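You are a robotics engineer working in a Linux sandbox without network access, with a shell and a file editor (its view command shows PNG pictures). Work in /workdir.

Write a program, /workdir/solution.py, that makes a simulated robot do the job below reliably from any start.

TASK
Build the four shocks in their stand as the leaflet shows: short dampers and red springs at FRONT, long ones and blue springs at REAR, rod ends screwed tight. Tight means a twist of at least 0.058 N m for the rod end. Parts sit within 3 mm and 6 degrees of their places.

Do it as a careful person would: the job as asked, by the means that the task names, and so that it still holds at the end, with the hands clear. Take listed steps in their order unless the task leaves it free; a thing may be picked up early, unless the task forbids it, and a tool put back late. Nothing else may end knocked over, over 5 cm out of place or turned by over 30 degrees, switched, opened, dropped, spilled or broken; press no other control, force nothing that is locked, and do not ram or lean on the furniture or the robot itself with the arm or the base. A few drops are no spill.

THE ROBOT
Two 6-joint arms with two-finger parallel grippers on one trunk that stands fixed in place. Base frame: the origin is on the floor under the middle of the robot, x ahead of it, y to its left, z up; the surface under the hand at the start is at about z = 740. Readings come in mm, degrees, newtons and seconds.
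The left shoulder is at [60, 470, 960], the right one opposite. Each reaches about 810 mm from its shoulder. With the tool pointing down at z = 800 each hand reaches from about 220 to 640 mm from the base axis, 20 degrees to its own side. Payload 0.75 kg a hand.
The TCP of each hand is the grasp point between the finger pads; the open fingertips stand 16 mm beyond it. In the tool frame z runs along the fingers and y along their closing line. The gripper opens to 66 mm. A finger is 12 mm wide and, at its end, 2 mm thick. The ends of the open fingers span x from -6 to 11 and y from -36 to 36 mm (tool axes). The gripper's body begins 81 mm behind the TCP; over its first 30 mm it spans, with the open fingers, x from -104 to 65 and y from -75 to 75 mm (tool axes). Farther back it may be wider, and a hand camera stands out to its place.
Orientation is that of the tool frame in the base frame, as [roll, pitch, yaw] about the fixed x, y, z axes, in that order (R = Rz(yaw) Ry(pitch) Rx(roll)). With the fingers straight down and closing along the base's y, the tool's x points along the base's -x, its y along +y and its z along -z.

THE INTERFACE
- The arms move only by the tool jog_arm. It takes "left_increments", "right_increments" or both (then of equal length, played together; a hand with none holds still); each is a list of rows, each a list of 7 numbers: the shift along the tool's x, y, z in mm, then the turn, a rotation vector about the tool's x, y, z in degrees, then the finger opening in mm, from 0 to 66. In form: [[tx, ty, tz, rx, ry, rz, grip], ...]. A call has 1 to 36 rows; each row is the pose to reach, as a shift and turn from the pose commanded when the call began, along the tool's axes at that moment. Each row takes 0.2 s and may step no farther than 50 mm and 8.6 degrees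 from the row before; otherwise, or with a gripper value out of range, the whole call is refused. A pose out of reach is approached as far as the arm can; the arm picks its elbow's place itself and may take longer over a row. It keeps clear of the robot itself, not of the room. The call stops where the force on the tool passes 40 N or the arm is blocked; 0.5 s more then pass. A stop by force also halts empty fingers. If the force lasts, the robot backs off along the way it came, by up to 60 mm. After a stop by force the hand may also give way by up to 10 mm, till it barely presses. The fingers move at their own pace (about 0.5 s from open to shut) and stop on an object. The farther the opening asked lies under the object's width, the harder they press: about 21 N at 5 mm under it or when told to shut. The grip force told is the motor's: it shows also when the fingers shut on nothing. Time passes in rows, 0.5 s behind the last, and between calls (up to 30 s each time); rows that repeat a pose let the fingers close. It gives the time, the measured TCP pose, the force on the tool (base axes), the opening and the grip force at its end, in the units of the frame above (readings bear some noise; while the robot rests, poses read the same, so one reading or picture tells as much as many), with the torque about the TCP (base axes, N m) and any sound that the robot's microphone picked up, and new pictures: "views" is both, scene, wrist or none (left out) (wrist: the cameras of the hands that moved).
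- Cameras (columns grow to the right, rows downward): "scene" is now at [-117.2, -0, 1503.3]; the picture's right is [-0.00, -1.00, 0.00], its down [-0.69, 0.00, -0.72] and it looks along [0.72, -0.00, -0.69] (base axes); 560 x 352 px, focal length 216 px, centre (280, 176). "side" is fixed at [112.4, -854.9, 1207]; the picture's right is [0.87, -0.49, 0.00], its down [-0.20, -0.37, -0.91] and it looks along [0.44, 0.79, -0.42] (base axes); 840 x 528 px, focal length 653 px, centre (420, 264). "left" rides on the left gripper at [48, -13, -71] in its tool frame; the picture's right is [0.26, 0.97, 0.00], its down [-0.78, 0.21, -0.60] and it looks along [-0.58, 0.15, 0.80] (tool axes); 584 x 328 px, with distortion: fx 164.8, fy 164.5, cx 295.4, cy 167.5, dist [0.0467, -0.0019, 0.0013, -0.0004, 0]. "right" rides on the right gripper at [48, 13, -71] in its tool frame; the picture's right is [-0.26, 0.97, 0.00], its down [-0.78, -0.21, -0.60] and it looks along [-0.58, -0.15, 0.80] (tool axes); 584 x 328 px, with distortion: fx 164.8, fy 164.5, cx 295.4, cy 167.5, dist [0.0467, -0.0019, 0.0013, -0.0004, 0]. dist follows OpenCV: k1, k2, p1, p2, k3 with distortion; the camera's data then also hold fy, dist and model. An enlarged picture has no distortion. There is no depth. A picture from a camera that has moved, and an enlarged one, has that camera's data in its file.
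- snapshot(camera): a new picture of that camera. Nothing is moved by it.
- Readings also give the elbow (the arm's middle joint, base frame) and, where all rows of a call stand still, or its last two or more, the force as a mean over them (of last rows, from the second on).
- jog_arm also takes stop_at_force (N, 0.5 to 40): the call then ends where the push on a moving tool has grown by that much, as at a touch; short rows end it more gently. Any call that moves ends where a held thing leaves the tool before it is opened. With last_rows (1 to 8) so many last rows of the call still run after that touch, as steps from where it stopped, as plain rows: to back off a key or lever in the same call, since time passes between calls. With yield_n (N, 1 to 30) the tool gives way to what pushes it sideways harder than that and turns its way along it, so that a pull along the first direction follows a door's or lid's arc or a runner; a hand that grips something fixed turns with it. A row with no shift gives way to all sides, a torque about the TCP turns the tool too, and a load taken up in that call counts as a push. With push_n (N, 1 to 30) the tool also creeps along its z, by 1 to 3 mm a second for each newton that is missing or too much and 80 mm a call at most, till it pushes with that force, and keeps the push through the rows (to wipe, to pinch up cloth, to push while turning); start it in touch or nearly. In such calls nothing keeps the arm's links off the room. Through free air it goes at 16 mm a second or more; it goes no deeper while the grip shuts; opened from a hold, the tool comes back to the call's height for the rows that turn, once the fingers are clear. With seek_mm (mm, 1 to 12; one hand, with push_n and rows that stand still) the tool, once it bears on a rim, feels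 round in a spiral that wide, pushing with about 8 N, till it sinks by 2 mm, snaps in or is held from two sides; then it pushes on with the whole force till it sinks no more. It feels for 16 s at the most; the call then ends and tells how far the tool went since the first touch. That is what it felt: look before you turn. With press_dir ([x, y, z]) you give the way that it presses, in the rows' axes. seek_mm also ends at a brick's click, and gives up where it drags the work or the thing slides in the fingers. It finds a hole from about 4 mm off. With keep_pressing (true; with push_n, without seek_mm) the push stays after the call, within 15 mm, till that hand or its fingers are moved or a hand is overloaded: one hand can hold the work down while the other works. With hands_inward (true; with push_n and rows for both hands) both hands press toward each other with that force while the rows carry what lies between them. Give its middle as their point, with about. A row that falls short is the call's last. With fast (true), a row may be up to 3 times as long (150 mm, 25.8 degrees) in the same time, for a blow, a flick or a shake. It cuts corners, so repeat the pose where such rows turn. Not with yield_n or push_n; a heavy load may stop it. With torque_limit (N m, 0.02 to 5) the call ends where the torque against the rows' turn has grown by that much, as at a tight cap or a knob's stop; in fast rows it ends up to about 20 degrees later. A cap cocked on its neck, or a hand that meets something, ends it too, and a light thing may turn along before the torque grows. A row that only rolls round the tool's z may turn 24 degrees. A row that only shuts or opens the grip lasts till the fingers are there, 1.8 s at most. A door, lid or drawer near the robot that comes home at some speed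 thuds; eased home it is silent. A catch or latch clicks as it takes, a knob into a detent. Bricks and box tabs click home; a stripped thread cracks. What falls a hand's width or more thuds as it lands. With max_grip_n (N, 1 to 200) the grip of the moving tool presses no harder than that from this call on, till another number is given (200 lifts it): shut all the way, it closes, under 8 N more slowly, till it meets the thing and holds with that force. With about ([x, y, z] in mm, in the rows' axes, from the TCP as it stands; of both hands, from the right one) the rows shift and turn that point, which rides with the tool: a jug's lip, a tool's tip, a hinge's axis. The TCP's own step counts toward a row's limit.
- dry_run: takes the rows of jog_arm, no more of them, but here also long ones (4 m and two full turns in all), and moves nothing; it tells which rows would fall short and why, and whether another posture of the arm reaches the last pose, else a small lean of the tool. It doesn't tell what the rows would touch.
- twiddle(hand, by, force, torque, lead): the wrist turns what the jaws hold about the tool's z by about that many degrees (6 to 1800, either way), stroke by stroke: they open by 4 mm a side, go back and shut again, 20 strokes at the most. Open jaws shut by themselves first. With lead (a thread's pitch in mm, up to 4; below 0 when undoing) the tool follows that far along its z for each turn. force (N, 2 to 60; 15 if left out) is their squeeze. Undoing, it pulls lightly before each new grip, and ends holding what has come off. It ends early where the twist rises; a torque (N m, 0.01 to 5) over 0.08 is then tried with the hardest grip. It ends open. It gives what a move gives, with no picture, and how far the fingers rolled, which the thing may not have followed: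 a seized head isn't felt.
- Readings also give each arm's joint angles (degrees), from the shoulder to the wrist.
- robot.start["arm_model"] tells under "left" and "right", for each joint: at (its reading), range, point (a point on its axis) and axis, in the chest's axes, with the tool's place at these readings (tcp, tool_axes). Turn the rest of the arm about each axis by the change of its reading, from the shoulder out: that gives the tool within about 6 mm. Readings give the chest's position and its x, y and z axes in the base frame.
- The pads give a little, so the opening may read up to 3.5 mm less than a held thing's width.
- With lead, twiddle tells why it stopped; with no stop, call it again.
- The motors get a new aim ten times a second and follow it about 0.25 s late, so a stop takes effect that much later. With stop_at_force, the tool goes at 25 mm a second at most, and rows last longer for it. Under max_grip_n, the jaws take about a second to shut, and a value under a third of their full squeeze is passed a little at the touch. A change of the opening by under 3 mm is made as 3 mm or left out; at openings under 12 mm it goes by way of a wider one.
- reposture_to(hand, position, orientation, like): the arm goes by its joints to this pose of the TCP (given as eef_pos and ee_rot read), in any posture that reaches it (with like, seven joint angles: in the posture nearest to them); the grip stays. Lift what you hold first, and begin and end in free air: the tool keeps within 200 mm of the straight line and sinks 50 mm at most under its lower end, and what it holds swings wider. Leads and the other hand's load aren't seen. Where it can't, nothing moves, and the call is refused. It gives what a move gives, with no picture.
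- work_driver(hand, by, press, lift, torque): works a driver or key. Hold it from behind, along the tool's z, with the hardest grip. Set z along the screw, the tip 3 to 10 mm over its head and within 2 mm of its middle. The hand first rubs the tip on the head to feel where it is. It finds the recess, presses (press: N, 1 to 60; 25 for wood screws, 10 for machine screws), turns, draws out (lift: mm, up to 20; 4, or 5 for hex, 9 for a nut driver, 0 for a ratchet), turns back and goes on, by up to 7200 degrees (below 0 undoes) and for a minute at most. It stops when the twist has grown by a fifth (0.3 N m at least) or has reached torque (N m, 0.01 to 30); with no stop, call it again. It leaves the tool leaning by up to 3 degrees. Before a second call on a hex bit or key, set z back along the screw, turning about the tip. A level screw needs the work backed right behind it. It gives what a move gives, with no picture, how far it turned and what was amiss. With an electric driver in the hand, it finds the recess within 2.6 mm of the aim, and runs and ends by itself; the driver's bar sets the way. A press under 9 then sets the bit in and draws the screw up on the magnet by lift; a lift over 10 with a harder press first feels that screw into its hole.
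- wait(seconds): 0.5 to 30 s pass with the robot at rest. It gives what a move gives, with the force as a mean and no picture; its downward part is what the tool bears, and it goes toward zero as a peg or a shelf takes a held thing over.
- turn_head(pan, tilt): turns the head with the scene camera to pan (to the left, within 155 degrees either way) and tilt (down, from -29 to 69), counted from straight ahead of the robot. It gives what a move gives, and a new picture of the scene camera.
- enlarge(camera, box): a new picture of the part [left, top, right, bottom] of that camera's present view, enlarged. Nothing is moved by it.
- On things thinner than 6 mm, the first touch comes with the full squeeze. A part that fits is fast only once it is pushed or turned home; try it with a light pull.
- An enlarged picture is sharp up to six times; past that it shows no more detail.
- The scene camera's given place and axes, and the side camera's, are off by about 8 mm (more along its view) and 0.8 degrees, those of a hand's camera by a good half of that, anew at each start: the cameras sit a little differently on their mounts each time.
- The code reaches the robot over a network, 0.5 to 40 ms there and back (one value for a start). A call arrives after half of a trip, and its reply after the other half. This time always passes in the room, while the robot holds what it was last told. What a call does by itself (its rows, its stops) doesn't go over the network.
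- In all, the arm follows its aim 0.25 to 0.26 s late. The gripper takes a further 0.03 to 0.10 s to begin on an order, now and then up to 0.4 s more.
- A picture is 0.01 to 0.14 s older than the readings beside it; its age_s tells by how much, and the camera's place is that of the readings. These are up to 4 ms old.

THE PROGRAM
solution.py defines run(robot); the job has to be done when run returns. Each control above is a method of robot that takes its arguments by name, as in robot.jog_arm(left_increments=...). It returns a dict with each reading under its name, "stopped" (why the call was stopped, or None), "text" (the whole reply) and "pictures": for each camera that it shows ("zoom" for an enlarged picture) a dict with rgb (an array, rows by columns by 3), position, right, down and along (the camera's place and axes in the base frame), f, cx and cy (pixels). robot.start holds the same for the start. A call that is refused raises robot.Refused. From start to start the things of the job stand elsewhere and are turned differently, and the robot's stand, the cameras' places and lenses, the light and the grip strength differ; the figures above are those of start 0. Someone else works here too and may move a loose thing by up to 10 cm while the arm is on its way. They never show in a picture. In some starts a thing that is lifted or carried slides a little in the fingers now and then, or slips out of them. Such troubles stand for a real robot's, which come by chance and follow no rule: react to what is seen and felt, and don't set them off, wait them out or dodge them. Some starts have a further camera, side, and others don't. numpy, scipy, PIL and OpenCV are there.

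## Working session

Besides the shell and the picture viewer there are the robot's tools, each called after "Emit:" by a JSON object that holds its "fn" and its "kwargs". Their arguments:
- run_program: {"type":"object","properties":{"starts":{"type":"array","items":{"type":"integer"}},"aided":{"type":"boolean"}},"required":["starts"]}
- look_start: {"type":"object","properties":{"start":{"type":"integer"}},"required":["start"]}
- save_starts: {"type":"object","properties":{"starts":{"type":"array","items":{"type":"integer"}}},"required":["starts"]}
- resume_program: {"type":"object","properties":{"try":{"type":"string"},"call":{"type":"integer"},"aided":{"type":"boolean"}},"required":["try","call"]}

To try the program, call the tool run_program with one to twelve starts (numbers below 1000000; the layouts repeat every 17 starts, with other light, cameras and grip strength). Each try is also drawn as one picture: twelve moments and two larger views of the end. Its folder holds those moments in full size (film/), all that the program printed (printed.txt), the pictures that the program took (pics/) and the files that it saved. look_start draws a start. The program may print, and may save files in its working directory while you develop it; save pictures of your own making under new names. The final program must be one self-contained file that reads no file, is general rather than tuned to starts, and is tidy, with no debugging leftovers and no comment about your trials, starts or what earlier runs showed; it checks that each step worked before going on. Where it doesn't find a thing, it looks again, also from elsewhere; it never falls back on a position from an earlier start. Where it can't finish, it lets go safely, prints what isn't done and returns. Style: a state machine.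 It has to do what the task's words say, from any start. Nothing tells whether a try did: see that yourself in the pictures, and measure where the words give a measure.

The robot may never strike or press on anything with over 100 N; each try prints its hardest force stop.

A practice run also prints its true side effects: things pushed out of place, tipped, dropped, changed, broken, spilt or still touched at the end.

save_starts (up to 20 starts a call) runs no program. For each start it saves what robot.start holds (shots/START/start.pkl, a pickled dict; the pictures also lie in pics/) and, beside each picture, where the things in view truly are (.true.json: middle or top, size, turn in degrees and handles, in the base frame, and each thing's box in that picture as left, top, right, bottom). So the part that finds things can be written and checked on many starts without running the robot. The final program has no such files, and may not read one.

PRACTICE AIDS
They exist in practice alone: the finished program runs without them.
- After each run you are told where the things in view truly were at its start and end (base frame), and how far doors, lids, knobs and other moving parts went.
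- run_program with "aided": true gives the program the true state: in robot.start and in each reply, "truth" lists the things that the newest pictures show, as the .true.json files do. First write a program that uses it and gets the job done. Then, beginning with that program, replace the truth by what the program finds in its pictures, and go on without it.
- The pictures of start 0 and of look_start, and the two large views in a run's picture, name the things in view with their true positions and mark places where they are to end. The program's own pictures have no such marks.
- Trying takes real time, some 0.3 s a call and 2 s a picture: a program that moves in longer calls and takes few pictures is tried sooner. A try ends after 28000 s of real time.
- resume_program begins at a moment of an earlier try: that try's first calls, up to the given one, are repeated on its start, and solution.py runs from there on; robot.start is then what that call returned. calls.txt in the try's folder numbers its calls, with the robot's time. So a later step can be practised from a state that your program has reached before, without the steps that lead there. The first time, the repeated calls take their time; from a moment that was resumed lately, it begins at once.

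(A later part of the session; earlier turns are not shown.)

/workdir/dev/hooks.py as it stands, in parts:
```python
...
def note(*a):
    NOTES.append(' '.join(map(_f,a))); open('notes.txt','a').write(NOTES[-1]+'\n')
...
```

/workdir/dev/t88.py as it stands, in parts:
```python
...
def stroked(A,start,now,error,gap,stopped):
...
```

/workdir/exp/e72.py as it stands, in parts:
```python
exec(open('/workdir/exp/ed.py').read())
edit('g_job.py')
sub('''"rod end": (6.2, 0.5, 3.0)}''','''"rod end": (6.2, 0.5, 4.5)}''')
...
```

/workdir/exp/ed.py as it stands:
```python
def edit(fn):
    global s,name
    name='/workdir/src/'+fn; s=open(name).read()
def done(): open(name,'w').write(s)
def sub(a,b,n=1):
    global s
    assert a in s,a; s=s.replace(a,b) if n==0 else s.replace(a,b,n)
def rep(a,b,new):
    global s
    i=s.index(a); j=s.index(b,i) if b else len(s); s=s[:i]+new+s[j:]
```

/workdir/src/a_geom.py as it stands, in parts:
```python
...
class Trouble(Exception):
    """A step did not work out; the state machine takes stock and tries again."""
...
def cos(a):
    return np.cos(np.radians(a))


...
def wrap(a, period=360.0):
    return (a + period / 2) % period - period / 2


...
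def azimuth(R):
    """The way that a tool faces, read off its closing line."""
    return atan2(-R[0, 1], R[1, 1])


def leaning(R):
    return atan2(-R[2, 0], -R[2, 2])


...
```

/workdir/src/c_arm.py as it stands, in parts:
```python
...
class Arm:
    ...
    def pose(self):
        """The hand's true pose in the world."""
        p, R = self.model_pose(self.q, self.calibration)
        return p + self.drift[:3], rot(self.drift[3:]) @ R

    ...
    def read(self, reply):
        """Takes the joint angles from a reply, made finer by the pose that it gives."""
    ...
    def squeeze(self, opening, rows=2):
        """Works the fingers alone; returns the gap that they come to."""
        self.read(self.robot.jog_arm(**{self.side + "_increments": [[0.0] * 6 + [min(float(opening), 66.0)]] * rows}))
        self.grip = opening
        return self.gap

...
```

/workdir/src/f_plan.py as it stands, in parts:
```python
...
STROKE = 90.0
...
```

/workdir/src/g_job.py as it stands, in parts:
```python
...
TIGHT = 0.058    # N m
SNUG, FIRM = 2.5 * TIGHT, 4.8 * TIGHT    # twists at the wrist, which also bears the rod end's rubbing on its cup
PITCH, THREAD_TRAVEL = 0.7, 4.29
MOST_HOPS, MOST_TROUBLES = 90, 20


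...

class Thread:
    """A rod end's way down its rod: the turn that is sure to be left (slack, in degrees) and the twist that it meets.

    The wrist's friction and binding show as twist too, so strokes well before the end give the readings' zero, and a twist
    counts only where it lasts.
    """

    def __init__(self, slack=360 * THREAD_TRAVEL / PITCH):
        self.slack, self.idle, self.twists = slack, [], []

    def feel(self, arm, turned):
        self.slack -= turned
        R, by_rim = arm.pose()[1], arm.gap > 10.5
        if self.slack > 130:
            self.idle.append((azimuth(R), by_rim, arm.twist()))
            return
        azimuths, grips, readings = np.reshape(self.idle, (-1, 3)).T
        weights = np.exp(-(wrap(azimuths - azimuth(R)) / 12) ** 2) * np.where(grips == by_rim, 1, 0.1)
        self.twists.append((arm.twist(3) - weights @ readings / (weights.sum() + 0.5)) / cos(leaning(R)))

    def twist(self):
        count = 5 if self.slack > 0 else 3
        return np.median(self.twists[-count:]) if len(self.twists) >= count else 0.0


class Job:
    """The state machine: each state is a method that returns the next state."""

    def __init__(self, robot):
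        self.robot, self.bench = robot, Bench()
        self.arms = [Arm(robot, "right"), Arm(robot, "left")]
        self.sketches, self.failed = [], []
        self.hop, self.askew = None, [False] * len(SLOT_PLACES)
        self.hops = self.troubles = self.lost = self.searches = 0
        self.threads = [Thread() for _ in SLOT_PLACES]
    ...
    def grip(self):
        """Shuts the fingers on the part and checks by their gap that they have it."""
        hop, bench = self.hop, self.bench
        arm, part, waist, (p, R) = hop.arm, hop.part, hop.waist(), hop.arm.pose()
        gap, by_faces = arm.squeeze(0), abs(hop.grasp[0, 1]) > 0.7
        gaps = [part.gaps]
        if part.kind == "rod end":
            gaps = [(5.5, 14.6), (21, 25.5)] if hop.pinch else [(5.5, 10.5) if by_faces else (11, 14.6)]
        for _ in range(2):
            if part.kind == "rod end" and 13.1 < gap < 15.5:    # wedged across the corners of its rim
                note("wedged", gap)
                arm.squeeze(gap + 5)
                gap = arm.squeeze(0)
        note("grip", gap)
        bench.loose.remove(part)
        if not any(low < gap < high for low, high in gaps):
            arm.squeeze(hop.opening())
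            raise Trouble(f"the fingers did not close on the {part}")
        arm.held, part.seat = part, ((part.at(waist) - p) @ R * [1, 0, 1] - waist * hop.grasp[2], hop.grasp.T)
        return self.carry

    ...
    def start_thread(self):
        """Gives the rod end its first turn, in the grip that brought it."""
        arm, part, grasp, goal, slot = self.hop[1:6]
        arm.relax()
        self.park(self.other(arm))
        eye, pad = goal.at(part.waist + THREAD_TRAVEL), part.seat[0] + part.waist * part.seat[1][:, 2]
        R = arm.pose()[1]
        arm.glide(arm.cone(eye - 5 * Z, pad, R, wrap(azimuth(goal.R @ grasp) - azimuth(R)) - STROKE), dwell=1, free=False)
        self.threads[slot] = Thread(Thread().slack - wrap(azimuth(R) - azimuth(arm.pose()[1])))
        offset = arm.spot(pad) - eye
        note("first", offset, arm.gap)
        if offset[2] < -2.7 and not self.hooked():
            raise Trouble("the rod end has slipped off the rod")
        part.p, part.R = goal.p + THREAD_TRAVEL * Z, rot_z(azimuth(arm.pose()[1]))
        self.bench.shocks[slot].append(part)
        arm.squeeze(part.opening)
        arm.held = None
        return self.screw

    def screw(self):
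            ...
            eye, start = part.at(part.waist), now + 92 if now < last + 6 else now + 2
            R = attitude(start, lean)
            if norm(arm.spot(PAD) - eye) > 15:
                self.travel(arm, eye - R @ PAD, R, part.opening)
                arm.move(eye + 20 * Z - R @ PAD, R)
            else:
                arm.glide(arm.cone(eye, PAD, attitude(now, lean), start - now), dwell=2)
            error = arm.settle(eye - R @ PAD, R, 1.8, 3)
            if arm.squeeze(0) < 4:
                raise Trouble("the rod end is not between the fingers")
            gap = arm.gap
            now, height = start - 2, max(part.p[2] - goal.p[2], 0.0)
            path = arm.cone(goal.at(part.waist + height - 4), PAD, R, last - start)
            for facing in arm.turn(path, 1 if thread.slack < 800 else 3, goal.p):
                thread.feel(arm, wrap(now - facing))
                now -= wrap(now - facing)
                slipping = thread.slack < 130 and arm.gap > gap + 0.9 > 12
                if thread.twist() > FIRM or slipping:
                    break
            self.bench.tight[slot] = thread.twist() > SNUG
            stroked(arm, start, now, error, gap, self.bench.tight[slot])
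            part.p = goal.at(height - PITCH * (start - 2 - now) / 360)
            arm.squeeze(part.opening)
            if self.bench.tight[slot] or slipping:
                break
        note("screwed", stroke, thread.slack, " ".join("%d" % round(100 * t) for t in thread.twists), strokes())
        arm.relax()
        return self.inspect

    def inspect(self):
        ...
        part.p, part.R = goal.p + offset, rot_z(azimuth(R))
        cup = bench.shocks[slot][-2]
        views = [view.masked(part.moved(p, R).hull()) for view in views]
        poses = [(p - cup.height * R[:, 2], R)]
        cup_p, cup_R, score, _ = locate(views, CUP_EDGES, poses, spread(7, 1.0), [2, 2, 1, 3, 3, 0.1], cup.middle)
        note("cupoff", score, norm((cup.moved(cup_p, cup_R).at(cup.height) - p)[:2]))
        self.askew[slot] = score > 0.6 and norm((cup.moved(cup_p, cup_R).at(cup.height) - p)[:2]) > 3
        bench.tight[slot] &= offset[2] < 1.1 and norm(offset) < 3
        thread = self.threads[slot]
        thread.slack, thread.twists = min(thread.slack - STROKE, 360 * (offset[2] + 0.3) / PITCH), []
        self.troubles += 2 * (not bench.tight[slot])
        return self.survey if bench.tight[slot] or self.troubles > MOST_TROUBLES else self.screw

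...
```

```bash
cd /workdir && for d in runs/088_*; do echo $d; grep -E '^(REST|screwed|cupoff|TROUBLE|STOP|SOUND|CRASH)' $d/notes.txt | awk '/^screwed/{printf "%s %s:", $2,$3; for(i=(NF-15>4?NF-15:4);i<=NF;i++) printf " %s",$i; printf " "; next} /^cupoff/{print "cup",$2,$3; next} /^REST/{printf "[%s g%s %s r%s %s] ",$2,$4,$6,$7,$8; next} {print}' | cut -c1-200; done
```

```text
runs/088_start152
[2249 g12.5 0.14 r0.108 ] [2338 g7.0 0.27 r0.166 0.120] 24 -132.0: 14 14 15 18 17 18 16 19 20 22 21 23 25 34 27 26 cup 0.94 0.30
[2249 g12.5 0.14 r0.095 ] [2339 g7.5 0.22 r0.126 0.094] 24 -132.7: 15 11 13 16 15 17 16 17 18 17 20 19 22 22 21 22 cup 0.94 0.48
[2249 g12.5 0.11 r0.063 ] [2325 g6.7 0.29 r0.229 0.192] 24 -119.1: 11 11 9 12 16 16 20 23 21 21 21 26 24 24 29 37 cup 0.94 0.24
[2249 g12.5 0.14 r0.110 ] [2338 g6.7 0.28 r0.204 0.143] 24 -132.1: 13 17 23 12 16 21 20 20 18 18 24 24 27 31 28 27 cup 0.87 1.8
runs/088_start153
[2248 g12.6 0.09 r0.042 ] [2338 g7.6 0.25 r0.157 0.119] 24 -131.8: 12 9 15 18 20 17 17 20 20 19 25 23 24 25 25 26 cup 0.92 0.42
[2249 g12.6 0.08 r0.097 ] [2338 g7.6 0.22 r0.133 0.108] 24 -132.5: 8 13 12 15 16 19 14 18 18 22 20 22 19 22 21 23 cup 0.90 0.32
[2249 g12.6 0.14 r0.110 ] [2339 g7.0 0.27 r0.151 0.102] 24 -132.9: 13 14 12 13 16 15 17 17 19 19 27 23 27 22 28 27 cup 0.89 0.08
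[2248 g12.6 0.11 r0.099 ] [2338 g7.0 0.29 r0.176 0.126] 24 -131.9: 11 11 11 21 13 12 16 15 16 18 13 19 24 26 29 33 cup 0.90 0.32
runs/088_start154
[2249 g12.5 0.10 r0.077 ] [2338 g7.0 0.26 r0.175 0.138] 24 -132.3: 10 15 17 15 14 15 13 17 16 23 21 24 25 25 28 26 cup 0.90 0.63
[2250 g12.5 -0.01 r0.097 ] [2320 g7.0 0.31 r0.214 0.149] 25 -114.0: 7 -3 -1 -1 16 21 13 17 19 11 16 13 15 36 24 31 cup 0.89 1.3
[2249 g12.5 0.20 r0.121 0.119] 23 -42.9: 3 5 7 4 7 5 8 7 10 10 6 9 12 20 14 20 cup 0.88 0.51
[2249 g12.5 0.13 r0.114 ] [2332 g7.0 0.30 r0.205 0.200] 24 -125.8: 14 13 13 10 13 20 14 15 16 15 17 21 25 26 30 30 cup 0.91 0.35
runs/088_start155
TROUBLE pick something is in the way of the blue spring
[2249 g12.6 0.10 r0.122 ] [2338 g7.3 0.30 r0.246 0.176] 24 -132.0: 10 14 13 14 15 17 19 24 24 24 24 22 26 30 26 30 cup 0.93 0.63
[2248 g12.6 0.10 r0.072 ] [2338 g7.0 0.25 r0.121 0.096] 24 -132.1: 10 11 11 12 14 19 20 17 19 23 18 19 26 25 26 25 cup 0.86 0.32
[2249 g12.6 0.15 r0.090 0.079] 23 -43.1: 1 0 1 3 6 7 6 8 7 7 8 5 10 15 11 15 cup 0.89 0.77
[2249 g12.6 0.13 r0.099 ] [2332 g7.0 0.28 r0.179 0.185] 24 -126.1: 10 13 15 14 16 16 14 24 17 22 22 20 23 22 38 28 cup 0.89 0.78
runs/088_start156
[2249 g12.7 0.09 r0.063 ] [2338 g6.9 0.24 r0.174 0.099] 24 -132.0: 9 12 17 15 15 17 13 13 14 19 21 21 24 21 24 28 cup 0.92 0.58
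[2249 g12.7 0.10 r0.101 ] [2338 g7.1 0.22 r0.136 0.099] 24 -132.4: 16 10 12 11 11 8 11 12 25 17 12 19 13 17 22 25 cup 0.91 0.42
[2249 g12.7 0.14 r0.092 ] [2339 g7.1 0.17 r0.100 0.082] 24 -132.6: 14 14 7 9 12 15 14 17 15 20 16 20 13 17 15 20 cup 0.94 0.61
TROUBLE grip the fingers did not close on the rod end
[2249 g12.4 0.09 r0.131 ] [2339 g9.9 0.26 r0.201 0.185] 24 -132.7: 8 21 8 15 18 10 14 16 17 16 17 20 26 24 26 29 cup 0.91 0.28
runs/088_start157
TROUBLE pick the cup is not where it was
runs/088_start158
[2249 g12.6 0.12 r0.124 ] [2319 g7.0 0.29 r0.177 0.145] 24 -113.3: 8 7 4 12 20 13 14 14 16 19 20 20 25 29 23 33 cup 0.89 0.27
[2249 g12.6 0.13 r0.084 ] [2339 g7.3 0.26 r0.149 0.124] 24 -132.6: 14 13 13 20 14 16 15 15 19 20 19 19 21 22 29 26 cup 0.88 0.36
[2249 g12.6 0.13 r0.062 ] [2338 g7.2 0.26 r0.167 0.132] 24 -132.2: 16 13 12 13 16 17 15 17 17 15 18 21 23 30 26 26 cup 0.89 0.46
[2249 g12.6 0.14 r0.080 ] [2338 g6.9 0.20 r0.154 0.112] 24 -132.2: 14 11 9 13 19 13 18 13 16 18 15 19 23 19 20 29 cup 0.88 0.25
runs/088_start159
[2249 g12.5 0.14 r0.073 ] [2332 g7.0 0.28 r0.151 0.121] 24 -125.7: 11 15 14 17 18 19 23 19 18 18 21 27 21 27 28 29 cup 0.88 0.70
[2249 g12.5 0.14 r0.083 ] [2338 g7.0 0.28 r0.167 0.116] 24 -131.8: 14 10 18 26 18 16 16 18 19 24 27 25 26 28 26 30 cup 0.93 0.38
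[2249 g12.5 0.22 r0.154 0.124] 23 -42.9: 2 2 3 -1 7 9 4 7 8 8 7 13 25 21 22 22 cup 0.93 0.43
[2249 g12.5 0.11 r0.074 ] [2339 g9.0 0.21 r0.111 0.102] 24 -132.7: 11 12 10 14 15 14 13 12 13 18 14 15 18 17 21 24 cup 0.85 0.54
```

```bash
cd /workdir && python3 - <<'EOF'
exec(open('/workdir/exp/ed.py').read())
edit('g_job.py')
sub("SNUG, FIRM = 2.5 * TIGHT, 4.8 * TIGHT    # twists at the wrist, which also bears the rod end's rubbing on its cup\n",
"SNUG, FIRM = 2.5 * TIGHT, 3.4 * TIGHT    # twists while turning, which include the rod end's rubbing on its cup\n")
rep("class Thread:", "class Job:", '''class Thread:
    """A rod end's way down its rod: the turn that is sure to be left (slack, in degrees) and the twist that it meets.

    The wrist's friction shows as twist too, so strokes well before the end give the readings' zero.
    """

    def __init__(self):
        self.slack, self.idle, self.twists = 360 * THREAD_TRAVEL / PITCH, [], []

    def feel(self, arm, turned):
        self.slack -= turned
        if self.slack > 130:
            self.idle.append((azimuth(arm.pose()[1]), arm.gap > BY_RIM, arm.twist()))
        else:
            self.twists.append(self.twist(arm, 3))

    def twist(self, arm, count):
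        """The twist about the rod, from so many readings."""
        R, (azimuths, grips, readings) = arm.pose()[1], np.reshape(self.idle, (-1, 3)).T
        weights = np.exp(-(wrap(azimuths - azimuth(R)) / 12) ** 2) * np.where(grips == (arm.gap > BY_RIM), 1, 0.1)
        return (arm.twist(count) - weights @ readings / (weights.sum() + 0.5)) / cos(leaning(R))

    def tight(self, arm, least):
        """Whether the twist has risen to least, and is still well over TIGHT after a rest in which the rubbing dies away."""
        count = 5 if self.slack > 0 else 3
        if len(self.twists) < count or np.median(self.twists[-count:]) < least:
            return False
        arm.robot.wait(seconds=8.0)
        lasting = self.twist(arm, 11)
        note("REST", "%.0f" % (2206 - self.slack), "g", arm.gap, "moving", np.median(self.twists[-count:]), "%.3f" % lasting)
        return lasting > 1.3 * TIGHT


''')
sub("PITCH, THREAD_TRAVEL = 0.7, 4.29\n","PITCH, THREAD_TRAVEL = 0.7, 4.29\nBY_RIM = 10.5    # finger gap between those on a rod end's faces and on its rim\n")
sub('''        self.threads[slot] = Thread(Thread().slack - wrap(azimuth(R) - azimuth(arm.pose()[1])))
''','''        self.threads[slot] = Thread()
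        self.threads[slot].slack -= wrap(azimuth(R) - azimuth(arm.pose()[1]))
''')
sub('''            if arm.squeeze(0) < 4:
                raise Trouble("the rod end is not between the fingers")
            gap = arm.gap
''','''            gap = arm.squeeze(0)
            if gap < 4:
                raise Trouble("the rod end is not between the fingers")
''')
rep("                slipping = thread.slack < 130", "            stroked(", '''                slipping = thread.slack < 130 and BY_RIM < gap < arm.gap - 0.9
                self.bench.tight[slot] = thread.tight(arm, SNUG if slipping or gap < BY_RIM and now < last + 4 else FIRM)
                if self.bench.tight[slot] or slipping:
                    break
''')
sub('''        thread = self.threads[slot]
        thread.slack, thread.twists = min(thread.slack - STROKE, 360 * (offset[2] + 0.3) / PITCH), []
''','''        self.threads[slot].slack = min(self.threads[slot].slack - STROKE, 360 * (offset[2] + 0.3) / PITCH)
''')
sub("[(5.5, 10.5) if by_faces else (11, 14.6)]","[(5.5, BY_RIM) if by_faces else (BY_RIM, 14.6)]")
done()
EOF
grep -n "def screw" -A36 src/g_job.py; grep -v '^ ' runs/088_start157/notes.txt | cut -c1-200 | tail -32; grep '^  parts' runs/088_start157/notes.txt | cut -c1-400
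```

```text
468:    def screw(self):
469-        """Turns the rod end stroke by stroke, the hand swinging round the rod, till it is tight."""
470-        arm, part, grasp, goal, slot = self.hop[1:6]
471-        thread, last, lean = self.threads[slot], azimuth(goal.R @ grasp) - STROKE, leaning(goal.R @ grasp)
472-        now = last - 15 + (azimuth(part.R) - last + 15) % 90
473-        self.park(self.other(arm))
474-        for stroke in range(48):
475-            eye, start = part.at(part.waist), now + 92 if now < last + 6 else now + 2
476-            R = attitude(start, lean)
477-            if norm(arm.spot(PAD) - eye) > 15:
478-                self.travel(arm, eye - R @ PAD, R, part.opening)
479-                arm.move(eye + 20 * Z - R @ PAD, R)
480-            else:
481-                arm.glide(arm.cone(eye, PAD, attitude(now, lean), start - now), dwell=2)
482-            error = arm.settle(eye - R @ PAD, R, 1.8, 3)
483-            gap = arm.squeeze(0)
484-            if gap < 4:
485-                raise Trouble("the rod end is not between the fingers")
486-            now, height = start - 2, max(part.p[2] - goal.p[2], 0.0)
487-            path = arm.cone(goal.at(part.waist + height - 4), PAD, R, last - start)
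488-            for facing in arm.turn(path, 1 if thread.slack < 800 else 3, goal.p):
489-                thread.feel(arm, wrap(now - facing))
490-                now -= wrap(now - facing)
491-                slipping = thread.slack < 130 and BY_RIM < gap < arm.gap - 0.9
492-                self.bench.tight[slot] = thread.tight(arm, SNUG if slipping or gap < BY_RIM and now < last + 4 else FIRM)
493-                if self.bench.tight[slot] or slipping:
494-                    break
495-            stroked(arm, start, now, error, gap, self.bench.tight[slot])
496-            part.p = goal.at(height - PITCH * (start - 2 - now) / 360)
497-            arm.squeeze(part.opening)
498-            if self.bench.tight[slot] or slipping:
499-                break
500-        note("screwed", stroke, thread.slack, " ".join("%d" % round(100 * t) for t in thread.twists), strokes())
501-        arm.relax()
502-        return self.inspect
503-
504-    def inspect(self):
carried 23.4
watch 45.0 260.0 10.2 0.00
gauge 0.70 0.85 (-0.7,-0.1,-0.7) (1.1,0.5,0.0)
wide 0.11
depth 13.6 19:(0.7,0.6,1.8)(-0.9,0.4,-13.6)
open 48.4
check 0.77 0.87 (0.5,0.3,-0.3) (-0.2,-0.4,0.0)
HOP 14 c(581,-346) R -21/25>38/25#3 c3 @826
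sight 0.92 0.97 (-0.0,0.2,-0.0) (0.0,0.0,-0.5)
reach 0.11
grip 23.6
carried 23.3
watch -67.5 260.0 10.7 0.00
gauge 0.70 0.93 (0.2,0.3,0.3) (0.1,0.4,0.0)
wide -0.74
depth 14.9 19:(1.0,-0.4,1.9)(-0.1,-0.1,-14.9)
open 48.3
check 0.77 0.92 (0.3,-0.2,-0.4) (0.1,-0.3,0.0)
HOP 15 c(752,-324) R 15/40>23/40#2 c5 @876
sight 0.18 0.40 (-0.3,-10.3,3.3) (-77.5,-45.8,-0.0)
TROUBLE pick the cup is not where it was
gone []
gone []
gone []
search 6 []
gone []
gone []
gone []
search 6 []
gone []
gone []
search 4 []
  parts D(564,352,69) d(557,304,61) d(570,399,60) D(550,257,68) S(376,172,36) c(407,-43,7) c(561,25,7) s(455,241,28) c(581,-346,7) S(437,304,36) e(530,-277,26) e(509,-241,26) s(446,366,28) c(752,-324,6) e_(576,-84,4) e_(577,-61,5)
  parts D(564,352,69) d(557,304,61) d(570,399,60) D(550,257,68) S(376,172,36) c(407,-43,7) s(455,241,28) c(581,-346,7) S(437,304,36) e(530,-277,26) e(509,-241,26) s(446,366,28) c(752,-324,6) e_(577,-61,5) c(355,-72,7) e_(355,-210,4)
  parts e(530,-277,26) e(509,-241,26) e_(355,-210,4) e_(577,-61,4) c(814,-337,6)
  parts e_(577,-61,4) e(508,-241,26) e(530,-277,26) e_(355,-210,4) c(814,-337,6)
  parts e(509,-241,26) e(530,-277,26) e_(577,-61,4) e_(355,-210,4) c(814,-337,7)
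```

View /workdir/runs/088_start157/film.png

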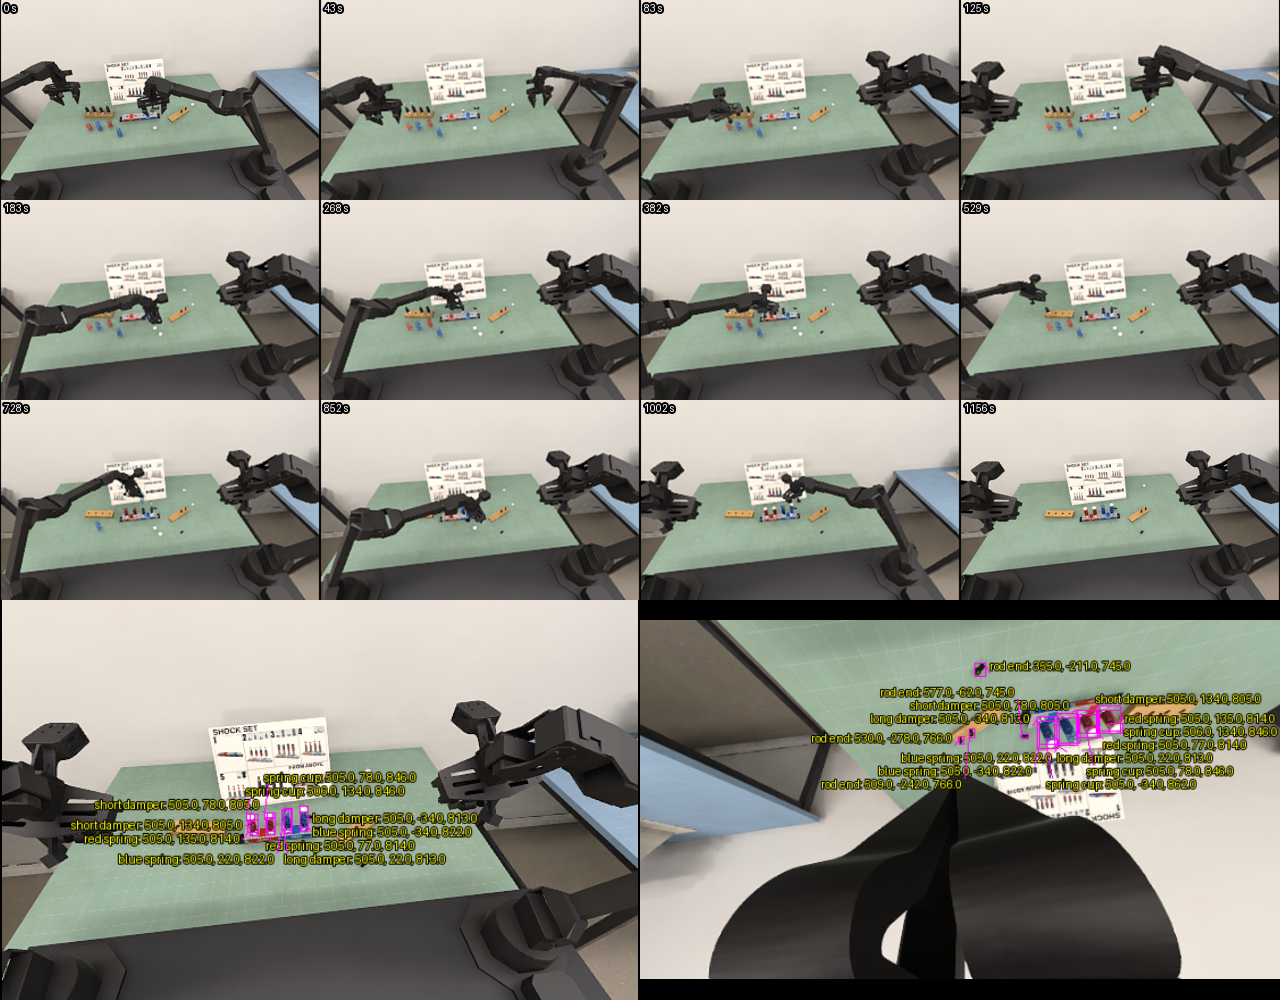

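```bash
cd /workdir && cat src/f_plan.py
```

```text
# ---------------------------------------------------------------- planning

TILTS = np.arange(-150.0, 151.0, 5.0)     # of the fingers against a part's axis
SPINS = np.arange(-180.0, 180.0, 7.5)     # of the fingers round it
STROKE = 90.0
SPOTS = stack(np.array([290.0, 355.0, 420.0])[:, None], np.arange(-280.0, 281.0, 70.0), 0).reshape(-1, 3)
NEVER = 1000.0
# Pinches: the height on the part's axis, the extra opening, how far the closing line may run along the axis, the extra cost.
PINCHES = {"rod end": [(12.5, 8, 1.0, 0), (4.0, 8, 0.4, 2), (19.0, 8, 0.4, 2)],
           "damper": [(48.0, 8, 0.45, 0), (60.0, 8, 0.45, 1), (56.0, 20, 0.7, 2), (62.0, 36, 0.88, 4)]}
NUDGE, NUDGE_OPENING = 30.0, 7


class Hop(namedtuple("Hop", "cost arm part grasp goal slot pinch wider aside", defaults=[NEVER] + [None] * 6 + [0.0] * 2)):
    """One pick and place: the tool's attitude in the part's frame, the part as it is to end, and its slot if any.

    A pinch, given as the height on the part's axis, is a grasp that lets the part turn in the fingers; it opens
    them wider by some mm, and may have the pads aside, for room.
    """

    def waist(self):
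        return self.pinch or self.part.waist

    def opening(self):
        return self.part.opening + self.wider

    def tool(self):
        """The tool's attitude at the grasp; the roll of a lying damper does not tilt the closing line."""
        R = self.part.R @ self.grasp
        return turn_between(R[:, 1], R[:, 1] * [1, 1, 0]) @ R if self.part.kind == "damper" else R

    def grasp_pose(self):
        R = self.tool()
        return pads_at(self.part.at(self.waist()), R, self.part.floor()) + self.aside * heading(azimuth(R)), R


class Nudge(Hop):
    """A push along the floor towards the goal, with the fingers nearly shut."""

    def opening(self):
        return NUDGE_OPENING

    def way(self):
        return unit((self.goal.p - self.part.p) * [1, 1, 0])

    def grasp_pose(self):
        R = self.tool()
        return behind(self.part, self.way(), R), R


def behind(part, way, R):
    """The TCP that puts the fingertips just off the floor and just behind the part, for a push that way."""
    body, floor = np.concatenate(part.hull()), part.floor()
    p = pads_at(np.r_[part.at(part.height / 2)[:2], floor], R, floor + 1.5)
    fingers = np.concatenate(finger_points(NUDGE_OPENING)) @ R.mT + p[..., None, :]
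    front = np.where(fingers[..., 2] < body[:, 2].max() + 3, fingers @ way, -np.inf).max(-1)
    return p - (front - (body @ way).min() + 4)[..., None] * way


def pads_at(point, R, floor=0.0):
    """The TCP that puts the pads at the point, or higher where the fingertips would touch the floor."""
    dip = 5 * np.abs(R[..., 2, 2]) + 5.3 * np.abs(R[..., 2, 0])
    return point + np.maximum(floor + 0.8 + dip - point[2], 0)[..., None] * Z - R @ PAD


def off_spots(part):
    """How far the part is from the nearest of the spots where parts are put down."""
    return norm((SPOTS - part.at(part.waist))[:, :2]).min()


def posture_cost(arm, p, R):
    """Grows as the arm nears a joint limit, full stretch or a straight wrist."""
    q = arm.joints(p, R)
    room = stack(arm.margin(q) / 10, (q[..., 2] - 12) / 24, (q[..., 4] - 12) / 18).min(-1)
    return np.where(room > 0.15, 10 * np.clip(1 - room, 0, 1) ** 2, NEVER) + np.abs(q[..., 3]) / 90 + np.abs(q[..., 5]) / 120


def access_cost(arm, obstacles, p, R, gap, floor, leeway=0.0):
    """Cost of coming straight down to each pose from over the obstacles and working there with that opening."""
    cost = posture_cost(arm, p, R)
    for lift in np.linspace(0, max(obstacles.ceiling() - floor, 20), 4)[1:]:
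        fit = cost < NEVER
        cost[fit] = np.maximum(cost[fit], posture_cost(arm, p[fit] + lift * Z, R[fit]))
    fit, hand, floor = cost < NEVER, gripper_points(gap), min(floor, STAND_TOP)
    if fit.any():
        heights = R[fit][:, 2] @ hand.T + p[fit][:, 2:] + np.where(hand[:, 2] > -10, 7, -1) - floor
        room = np.min([obstacles.room(p[fit], R[fit], gap, floor) + leeway, heights.min(1),
                       1.5 * obstacles.peg_room(p[fit], R[fit], gap) + leeway / 3], 0)
        cost[fit] += np.where(room > 1.0, 14 * np.clip(1 - room / 8, 0, 1) ** 2, NEVER)
    return cost


def grasps(part):
    """The tool's attitudes in the part's frame, by tilt and spin; a rod end is held by its rim or by its faces."""
    return attitude(SPINS[::12] if part.kind == "rod end" else SPINS, TILTS[:, None])


def alike(part, cost):
    """For each grasp, the least cost among the grasps that hold the part in the same way."""
    if part.round:
        return np.broadcast_to(cost.min(-1, keepdims=True), cost.shape)
    return np.minimum(cost, np.roll(cost, cost.shape[-1] // 2, -1))


def hold_costs(arm, obstacles, part, attitudes=None):
    """Cost, by attitude and grasp, of working on the part where it is; the attitudes turn it round its waist."""
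    tools = (part.R[None] if attitudes is None else attitudes)[:, None, None] @ grasps(part)
    usable = (np.abs(tools[..., 2, 1]) < 0.1) & (tools[..., 2, 2] < -0.3)
    cost = np.full(usable.shape, NEVER)
    if usable.any():
        _, first, index = np.unique(np.round(tools[usable].reshape(-1, 9) @ np.sqrt(np.arange(2, 11)) ** 3, 5), True, True)
        R, floor = tools[usable][first], part.floor()
        cost[usable] = access_cost(arm, obstacles, pads_at(part.at(part.waist), R, floor), R, part.opening, floor)[index]
    return cost


def slot_costs(arm, obstacles, part):
    """Attitudes of a part at its place in the stand, and the cost of each grasp; a rod end needs room for a stroke."""
    attitudes = rot_z(SPINS) if part.kind == "rod end" else part.R[None]
    cost = hold_costs(arm, obstacles, part, attitudes)
    if part.kind == "rod end":
        sweep = np.array([np.roll(cost, k, 0) for k in range(int(STROKE / 7.5) + 1)])
        cost = 0.7 * sweep.max(0) + 0.3 * sweep.mean(0) + NEVER * (sweep.max(0) >= NEVER) + [0, 25, 0, 25]
    if part.kind == "damper":
        cost = np.max([np.roll(cost, k, -1) for k in (-1, 0, 1)], 0)
    cost = cost + 0.25 * np.minimum(np.max([np.roll(cost, k, 1) for k in (-2, -1, 1, 2)], 0) - cost, 20).clip(0)
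    backward = np.where((TILTS < -20) & (part.kind == "damper"), 25, NEVER)
    steep = np.where(part.kind == "rod end", 15 * (TILTS > 50), 0)
    return attitudes, cost + np.where(TILTS < 15, backward, ((TILTS - 32) / 14) ** 2 + steep)[:, None]


class Planner:
    """Chooses the next pick and place, by way of free slots or of the mat where one grasp does not do.

    With leeway (mm), pinches and nudges may come that much nearer to obstacles, whose outlines have a margin.
    """

    def __init__(self, arms, bench, failed, leeway):
        self.arms, self.bench, self.failed, self.leeway, self.memo = arms, bench, failed, leeway, {}

    def remembered(self, function, part, *arguments):
        key = function.__name__, part if part.kind == "damper" else str(part), arguments
        if key not in self.memo:
            self.memo[key] = function(part, *arguments)
        return self.memo[key]

    def surroundings(self, part, later):
        """The obstacles without that part; if later, with the shocks as they will stand when it is due."""
        kinds = KINDS[:KINDS.index(part.kind)] if later else []
        return self.bench.obstacles(part, more=[self.bench.due(index, kind) for index in range(4) for kind in kinds])

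    def shunned(self, part, tools):
        """Extra cost of the tool's attitudes that are like those of failed tries on the same spot."""
        tried = [R for point, R in self.failed if norm(point - part.at(part.middle)) < 15]
        return sum((12 * np.exp((np.sum(tools * R, (-1, -2)) - 3) / 0.15) for R in tried), np.zeros(tools.shape[:-2]))

    def access(self, hop):
        """The cost of reaching the hop's grasp, with the part as it is known now."""
        p, R = hop.grasp_pose()
        return access_cost(hop.arm, self.bench.obstacles(hop.part), p[None], R[None], hop.opening(), hop.part.floor(), 3.0)[0]

    def slot_options(self, part, index):
        """The poses of the part in that slot, and the cost by arm, pose and grasp."""
        goal = self.bench.due(index, part.kind, part.long if part.kind == "damper" else None)
        tables = [slot_costs(arm, self.surroundings(part, True), goal) for arm in self.arms]
        attitudes, costs = tables[0][0], np.array([cost for _, cost in tables])
        return [(goal, R, index) for R in attitudes], costs + self.shunned(goal, attitudes[:, None, None] @ grasps(goal))

    def free_spots(self, reach=36.0):
        obstacles = self.bench.obstacles()
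        around = np.concatenate([ring(radius, 5) for radius in np.arange(reach, 10, -18)])
        return [spot for spot in SPOTS if obstacles.clearance(around + spot) > 10]

    def stations(self, part, upright):
        """Places where the part may wait, like slot_options."""
        rests, options = part.rests()[:1 if upright else None], []
        if part.kind == "damper":
            options = [self.remembered(self.slot_options, part, index) for index in self.bench.vacant()]
            rests = [(height, rot_z(SPINS[::2]) @ part.R) for height, _ in rests[1:]]
        obstacles = self.surroundings(part if part.kind == "damper" else Part(part.kind, part.long), True)
        for spot in self.free_spots(36 if upright else max(36, part.waist)):
            for height, attitudes in rests:
                goal = part.resting(spot + height * Z, attitudes[0])
                goal.p[:2] += (spot - goal.at(part.waist))[:2]
                costs = np.array([hold_costs(arm, obstacles, goal, attitudes) for arm in self.arms])
                costs += self.shunned(goal, attitudes[:, None, None] @ grasps(goal)) + 2 * (spot[0] < 300)
                options.append(([(goal, R, None) for R in attitudes], costs))
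        return options

    def route(self, part, fetch=False, later=False):
        """The first hop of the part's cheapest way into the stand; if fetch, a hop to a place where it can wait."""
        bench, hop_cost = self.bench, 25 if part.kind == "damper" else 12
        slots = [index for index in bench.wanting(part) if bench.parked(index) in (None, part)]
        options = [self.remembered(self.slot_options, part, index) for index in slots]
        if not options:
            return Hop()
        faces = np.array([0, 3, 0, 3]) if part.kind == "rod end" else 0
        start = np.array([hold_costs(arm, self.surroundings(part, later), part)[0] for arm in self.arms])
        start += faces + self.shunned(part, part.R @ grasps(part))
        places, costs = sum((item[0] for item in options), []), np.concatenate([item[1] for item in options], 1)
        onward = alike(part, costs.min(1))
        options = self.remembered(self.stations, part, part.upright()) if fetch or (start + onward).min() > hop_cost + 3 else []
        costs = costs + NEVER * fetch
        if options:
            waiting = np.concatenate([item[1] for item in options], 1)
            for _ in range(3):
                via = waiting + ((waiting + faces + onward[:, None]).min((0, 2, 3)) + hop_cost)[:, None, None]
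                onward = np.minimum(onward, alike(part, via.min(1)))
            places, costs = places + sum((item[0] for item in options), []), np.concatenate([costs, via], 1)
        total = start + alike(part, costs.min(1))
        side, tilt, spin = np.unravel_index(total.argmin(), total.shape)
        choice = np.where(alike(part, np.arange(total.shape[-1]) != spin), np.inf, costs[side, :, tilt])
        place, turned = np.unravel_index(choice.argmin(), choice.shape)
        (goal, R, slot), held = places[place], grasps(part)[tilt]
        goal = goal.resting(goal.at(part.waist), R @ held[turned] @ held[spin].T, part.waist)
        return Hop(total.min(), self.arms[side], part, held[spin], goal, slot)

    def pinch(self, part, obstacles):
        """A hop that brings a lying rod end or damper out into the open; the fingers turn it as they close."""
        tools, floor, best = attitude(SPINS, TILTS[np.abs(TILTS - 5) < 53, None]), part.floor(), Hop()
        spots, crosswise = self.free_spots(max(36, part.waist)), np.abs(tools[..., 1] @ part.R[:, 2])
        awkward = 10 * crosswise * np.sqrt(1 - crosswise ** 2) + 2 * crosswise + self.shunned(part, tools)
        for arm, (waist, wider, most, extra), aside in itertools.product(self.arms, PINCHES[part.kind], (0.0, -3.5, 3.5)):
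            point, opening = part.at(waist), part.opening + wider
            p = pads_at(point, tools, floor) + aside * heading(SPINS)
            start = access_cost(arm, obstacles, p, tools, opening, floor, self.leeway) + awkward
            start += extra + NEVER * (crosswise > most) + abs(aside)
            for spot in sorted(spots, key=lambda spot: norm(spot - [365, -arm.mirror * 170, 0]))[:3 * (start.min() < best.cost)]:
                there = spot + (point[2] - floor) * Z
                end = access_cost(arm, obstacles, pads_at(there, tools), tools, opening, 0)
                total = start + end.min(1, keepdims=True)
                lean, spin = np.unravel_index(total.argmin(), total.shape)
                if total.min() < best.cost:
                    grasp = part.R.T @ tools[lean, spin]
                    goal = part.resting(there, tools[lean, end[lean].argmin()] @ grasp.T, waist)
                    best = Hop(total.min(), arm, part, grasp, goal, None, waist, wider, aside)
        return best

    def hardship(self, part, obstacles):
        """How hard it is to get at the part where it lies."""
        far = min(norm((part.p - arm.shoulder)[:2]) for arm in self.arms)
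        costs = [hold_costs(arm, obstacles, part).min() for arm in self.arms]
        costs += [] if part.round else [self.pinch(part, obstacles).cost + 10]
        return min(40, *costs) + max(abs(far - 450) - 120, 0) / 4 + max(far - 680, 0)

    def nudge(self, part):
        """A hop that pushes a low part to where it is easier to get at; a damper's tab also turns as it rolls."""
        bench, floor, beads, best = self.bench, part.floor(), part.beads(), Hop()
        obstacles, tools = bench.obstacles(part), attitude(SPINS[::2], np.arange(-30.0, 61.0, 10.0)[:, None]).reshape(-1, 3, 3)
        before = self.hardship(part, obstacles)
        for way in heading(SPINS[::2]):
            goal = part.moved(part.p + NUDGE * way, part.R)
            goal.p[2] += min(bench.floor(goal.at(part.middle)) - floor, 0)
            track = beads[:, None, :3] + np.arange(8, NUDGE, 4)[:, None] * way
            pegs = norm((track[:, :, None] - obstacles.pegs)[..., :2]).min((1, 2), initial=np.inf) - obstacles.PEG
            room = np.minimum(obstacles.clearance(track, floor), pegs)
            if (room < np.minimum(beads[:, 3], obstacles.ROOM) - 1.5 - self.leeway).any():
                continue
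            rolling = 12 * norm(np.cross(way, part.R[:, 2])) ** 4 * (part.kind == "damper")
            gain, start = before - self.hardship(goal, obstacles) + rolling, behind(part, way, tools)
            for arm in self.arms * int(gain > 5):
                cost = np.max([access_cost(arm, obstacles, start + step * way, tools, NUDGE_OPENING, floor, self.leeway)
                               for step in np.linspace(0, NUDGE + 4, 5)], 0)
                cost += 8 * np.abs(tools[..., 1] @ way) + self.shunned(part, tools) + 20 * ramp(gain, 40, 0)
                if cost.min() < best.cost:
                    best = Nudge(cost.min(), arm, part, part.R.T @ tools[cost.argmin()], goal)
        return best

    def put_away(self, arm):
        """A hop that ends with a held damper in a vacant slot, or else with the part at rest on a free spot of the mat."""
        part, obstacles, best = arm.held, self.bench.obstacles(), Hop(np.inf)
        for index, flip in itertools.product(self.bench.vacant(), (0, 180) if part.kind == "damper" else ()):
            goal = self.bench.due(index, "damper", part.long)
            goal.R = rot_z(flip) @ goal.R
            R = goal.R @ part.seat[1].T
            p = goal.p - R @ part.seat[0]
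            cost = access_cost(arm, obstacles, p[None], R[None], part.opening, 0)[0] + self.shunned(goal, R)
            if cost < min(best.cost, 24):
                best = Hop(cost, arm, part, part.seat[1].T, goal, index)
        if best.arm:
            return best
        tools = attitude(SPINS, TILTS[np.abs(TILTS - 5) < 53, None])
        tilt = angle(tools @ part.seat[1][:, 2], Z)
        unrest = np.minimum(np.abs(tilt - 90), tilt + NEVER * (part.kind == "damper"))
        points = part.in_hand() @ tools.mT
        for spot in SPOTS:
            p = spot - points[..., 2].min(-1)[..., None] * Z
            cost = access_cost(arm, obstacles, p, tools, part.opening + 8, 0)
            cost += unrest / 2 + norm(spot - [355, -arm.mirror * 100, 0]) / 40
            cost += 5 * (obstacles.ROOM - obstacles.clearance(points + p[..., None, :]))
            cost += 2 * (obstacles.ROOM - obstacles.clearance(spread(part.height / 2 + 25, 12.0) + spot + 5 * Z))
            pick = np.unravel_index(cost.argmin(), cost.shape)
            if cost.min() < best.cost:
                goal = part.moved(p[pick] + tools[pick] @ part.seat[0], tools[pick] @ part.seat[1])
                best = Hop(cost.min(), arm, part, part.seat[1].T, goal, None, part.waist, 8)
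        return best

    def turning(self, index):
        """The hand and the stroke with which the rod end in that slot is best turned."""
        part = self.bench.shocks[index][-1]
        places, costs = self.slot_options(part, index)
        side, place, tilt, spin = np.unravel_index(costs.argmin(), costs.shape)
        goal, R, _ = places[place]
        return Hop(costs.min(), self.arms[side], part, grasps(part)[tilt, spin], goal.moved(goal.p, R), index)

    def way_out(self, part, fetch=False):
        """The part's route; where that is poor, a pinch or a nudge."""
        hop = self.route(part, fetch)
        in_the_open = part.kind == "damper" and off_spots(part) < 22
        if hop.cost > 50 and not (part.round or part.upright() or in_the_open):
            pinch = self.pinch(part, self.bench.obstacles(part))
            hop = pinch._replace(cost=50 + pinch.cost) if 50 + pinch.cost < hop.cost else hop
        if hop.cost > 90 and (part.kind == "cup" or not part.upright()):
            nudge = self.nudge(part)
            hop = nudge._replace(cost=90 + nudge.cost / 5) if nudge.arm and 90 + nudge.cost / 5 < hop.cost else hop
        return hop

    def next_hop(self, kind):
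        """The next hop towards mounting a part of that kind, or None."""
        bench = self.bench
        spare = [part for part in bench.loose if part.kind != "damper"]
        if kind == "damper":
            for part in spare:
                if bench.stand_slabs()[0].aside(part.p) < 170 and part.p[0] > bench.stand[0][0] - 50:
                    later = self.route(part, later=True).cost
                    hop = self.way_out(part, fetch=True) if later > 15 else Hop()
                    if hop.cost < min(later - 3, NEVER):
                        return hop
        due = [part for part in bench.loose if part.kind == kind]
        if kind == "damper":
            due = [part for part in due if part.long] or due
        hop = min((self.way_out(part) for part in due), key=lambda hop: hop.cost, default=Hop())
        if hop.cost < NEVER:
            return hop
        goals = due + [bench.due(index, kind) for part in due for index in bench.wanting(part)]
        distances = {part: min((part.distance(goal) for goal in goals if goal is not part), default=np.inf) for part in spare}
        near = [part for part in spare if distances[part] < (110 if off_spots(part) > 10 else 45)]
        hops = (self.way_out(part, fetch=True) for part in sorted(near, key=distances.get))
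        return next((hop for hop in hops if hop.cost < NEVER), None)
```

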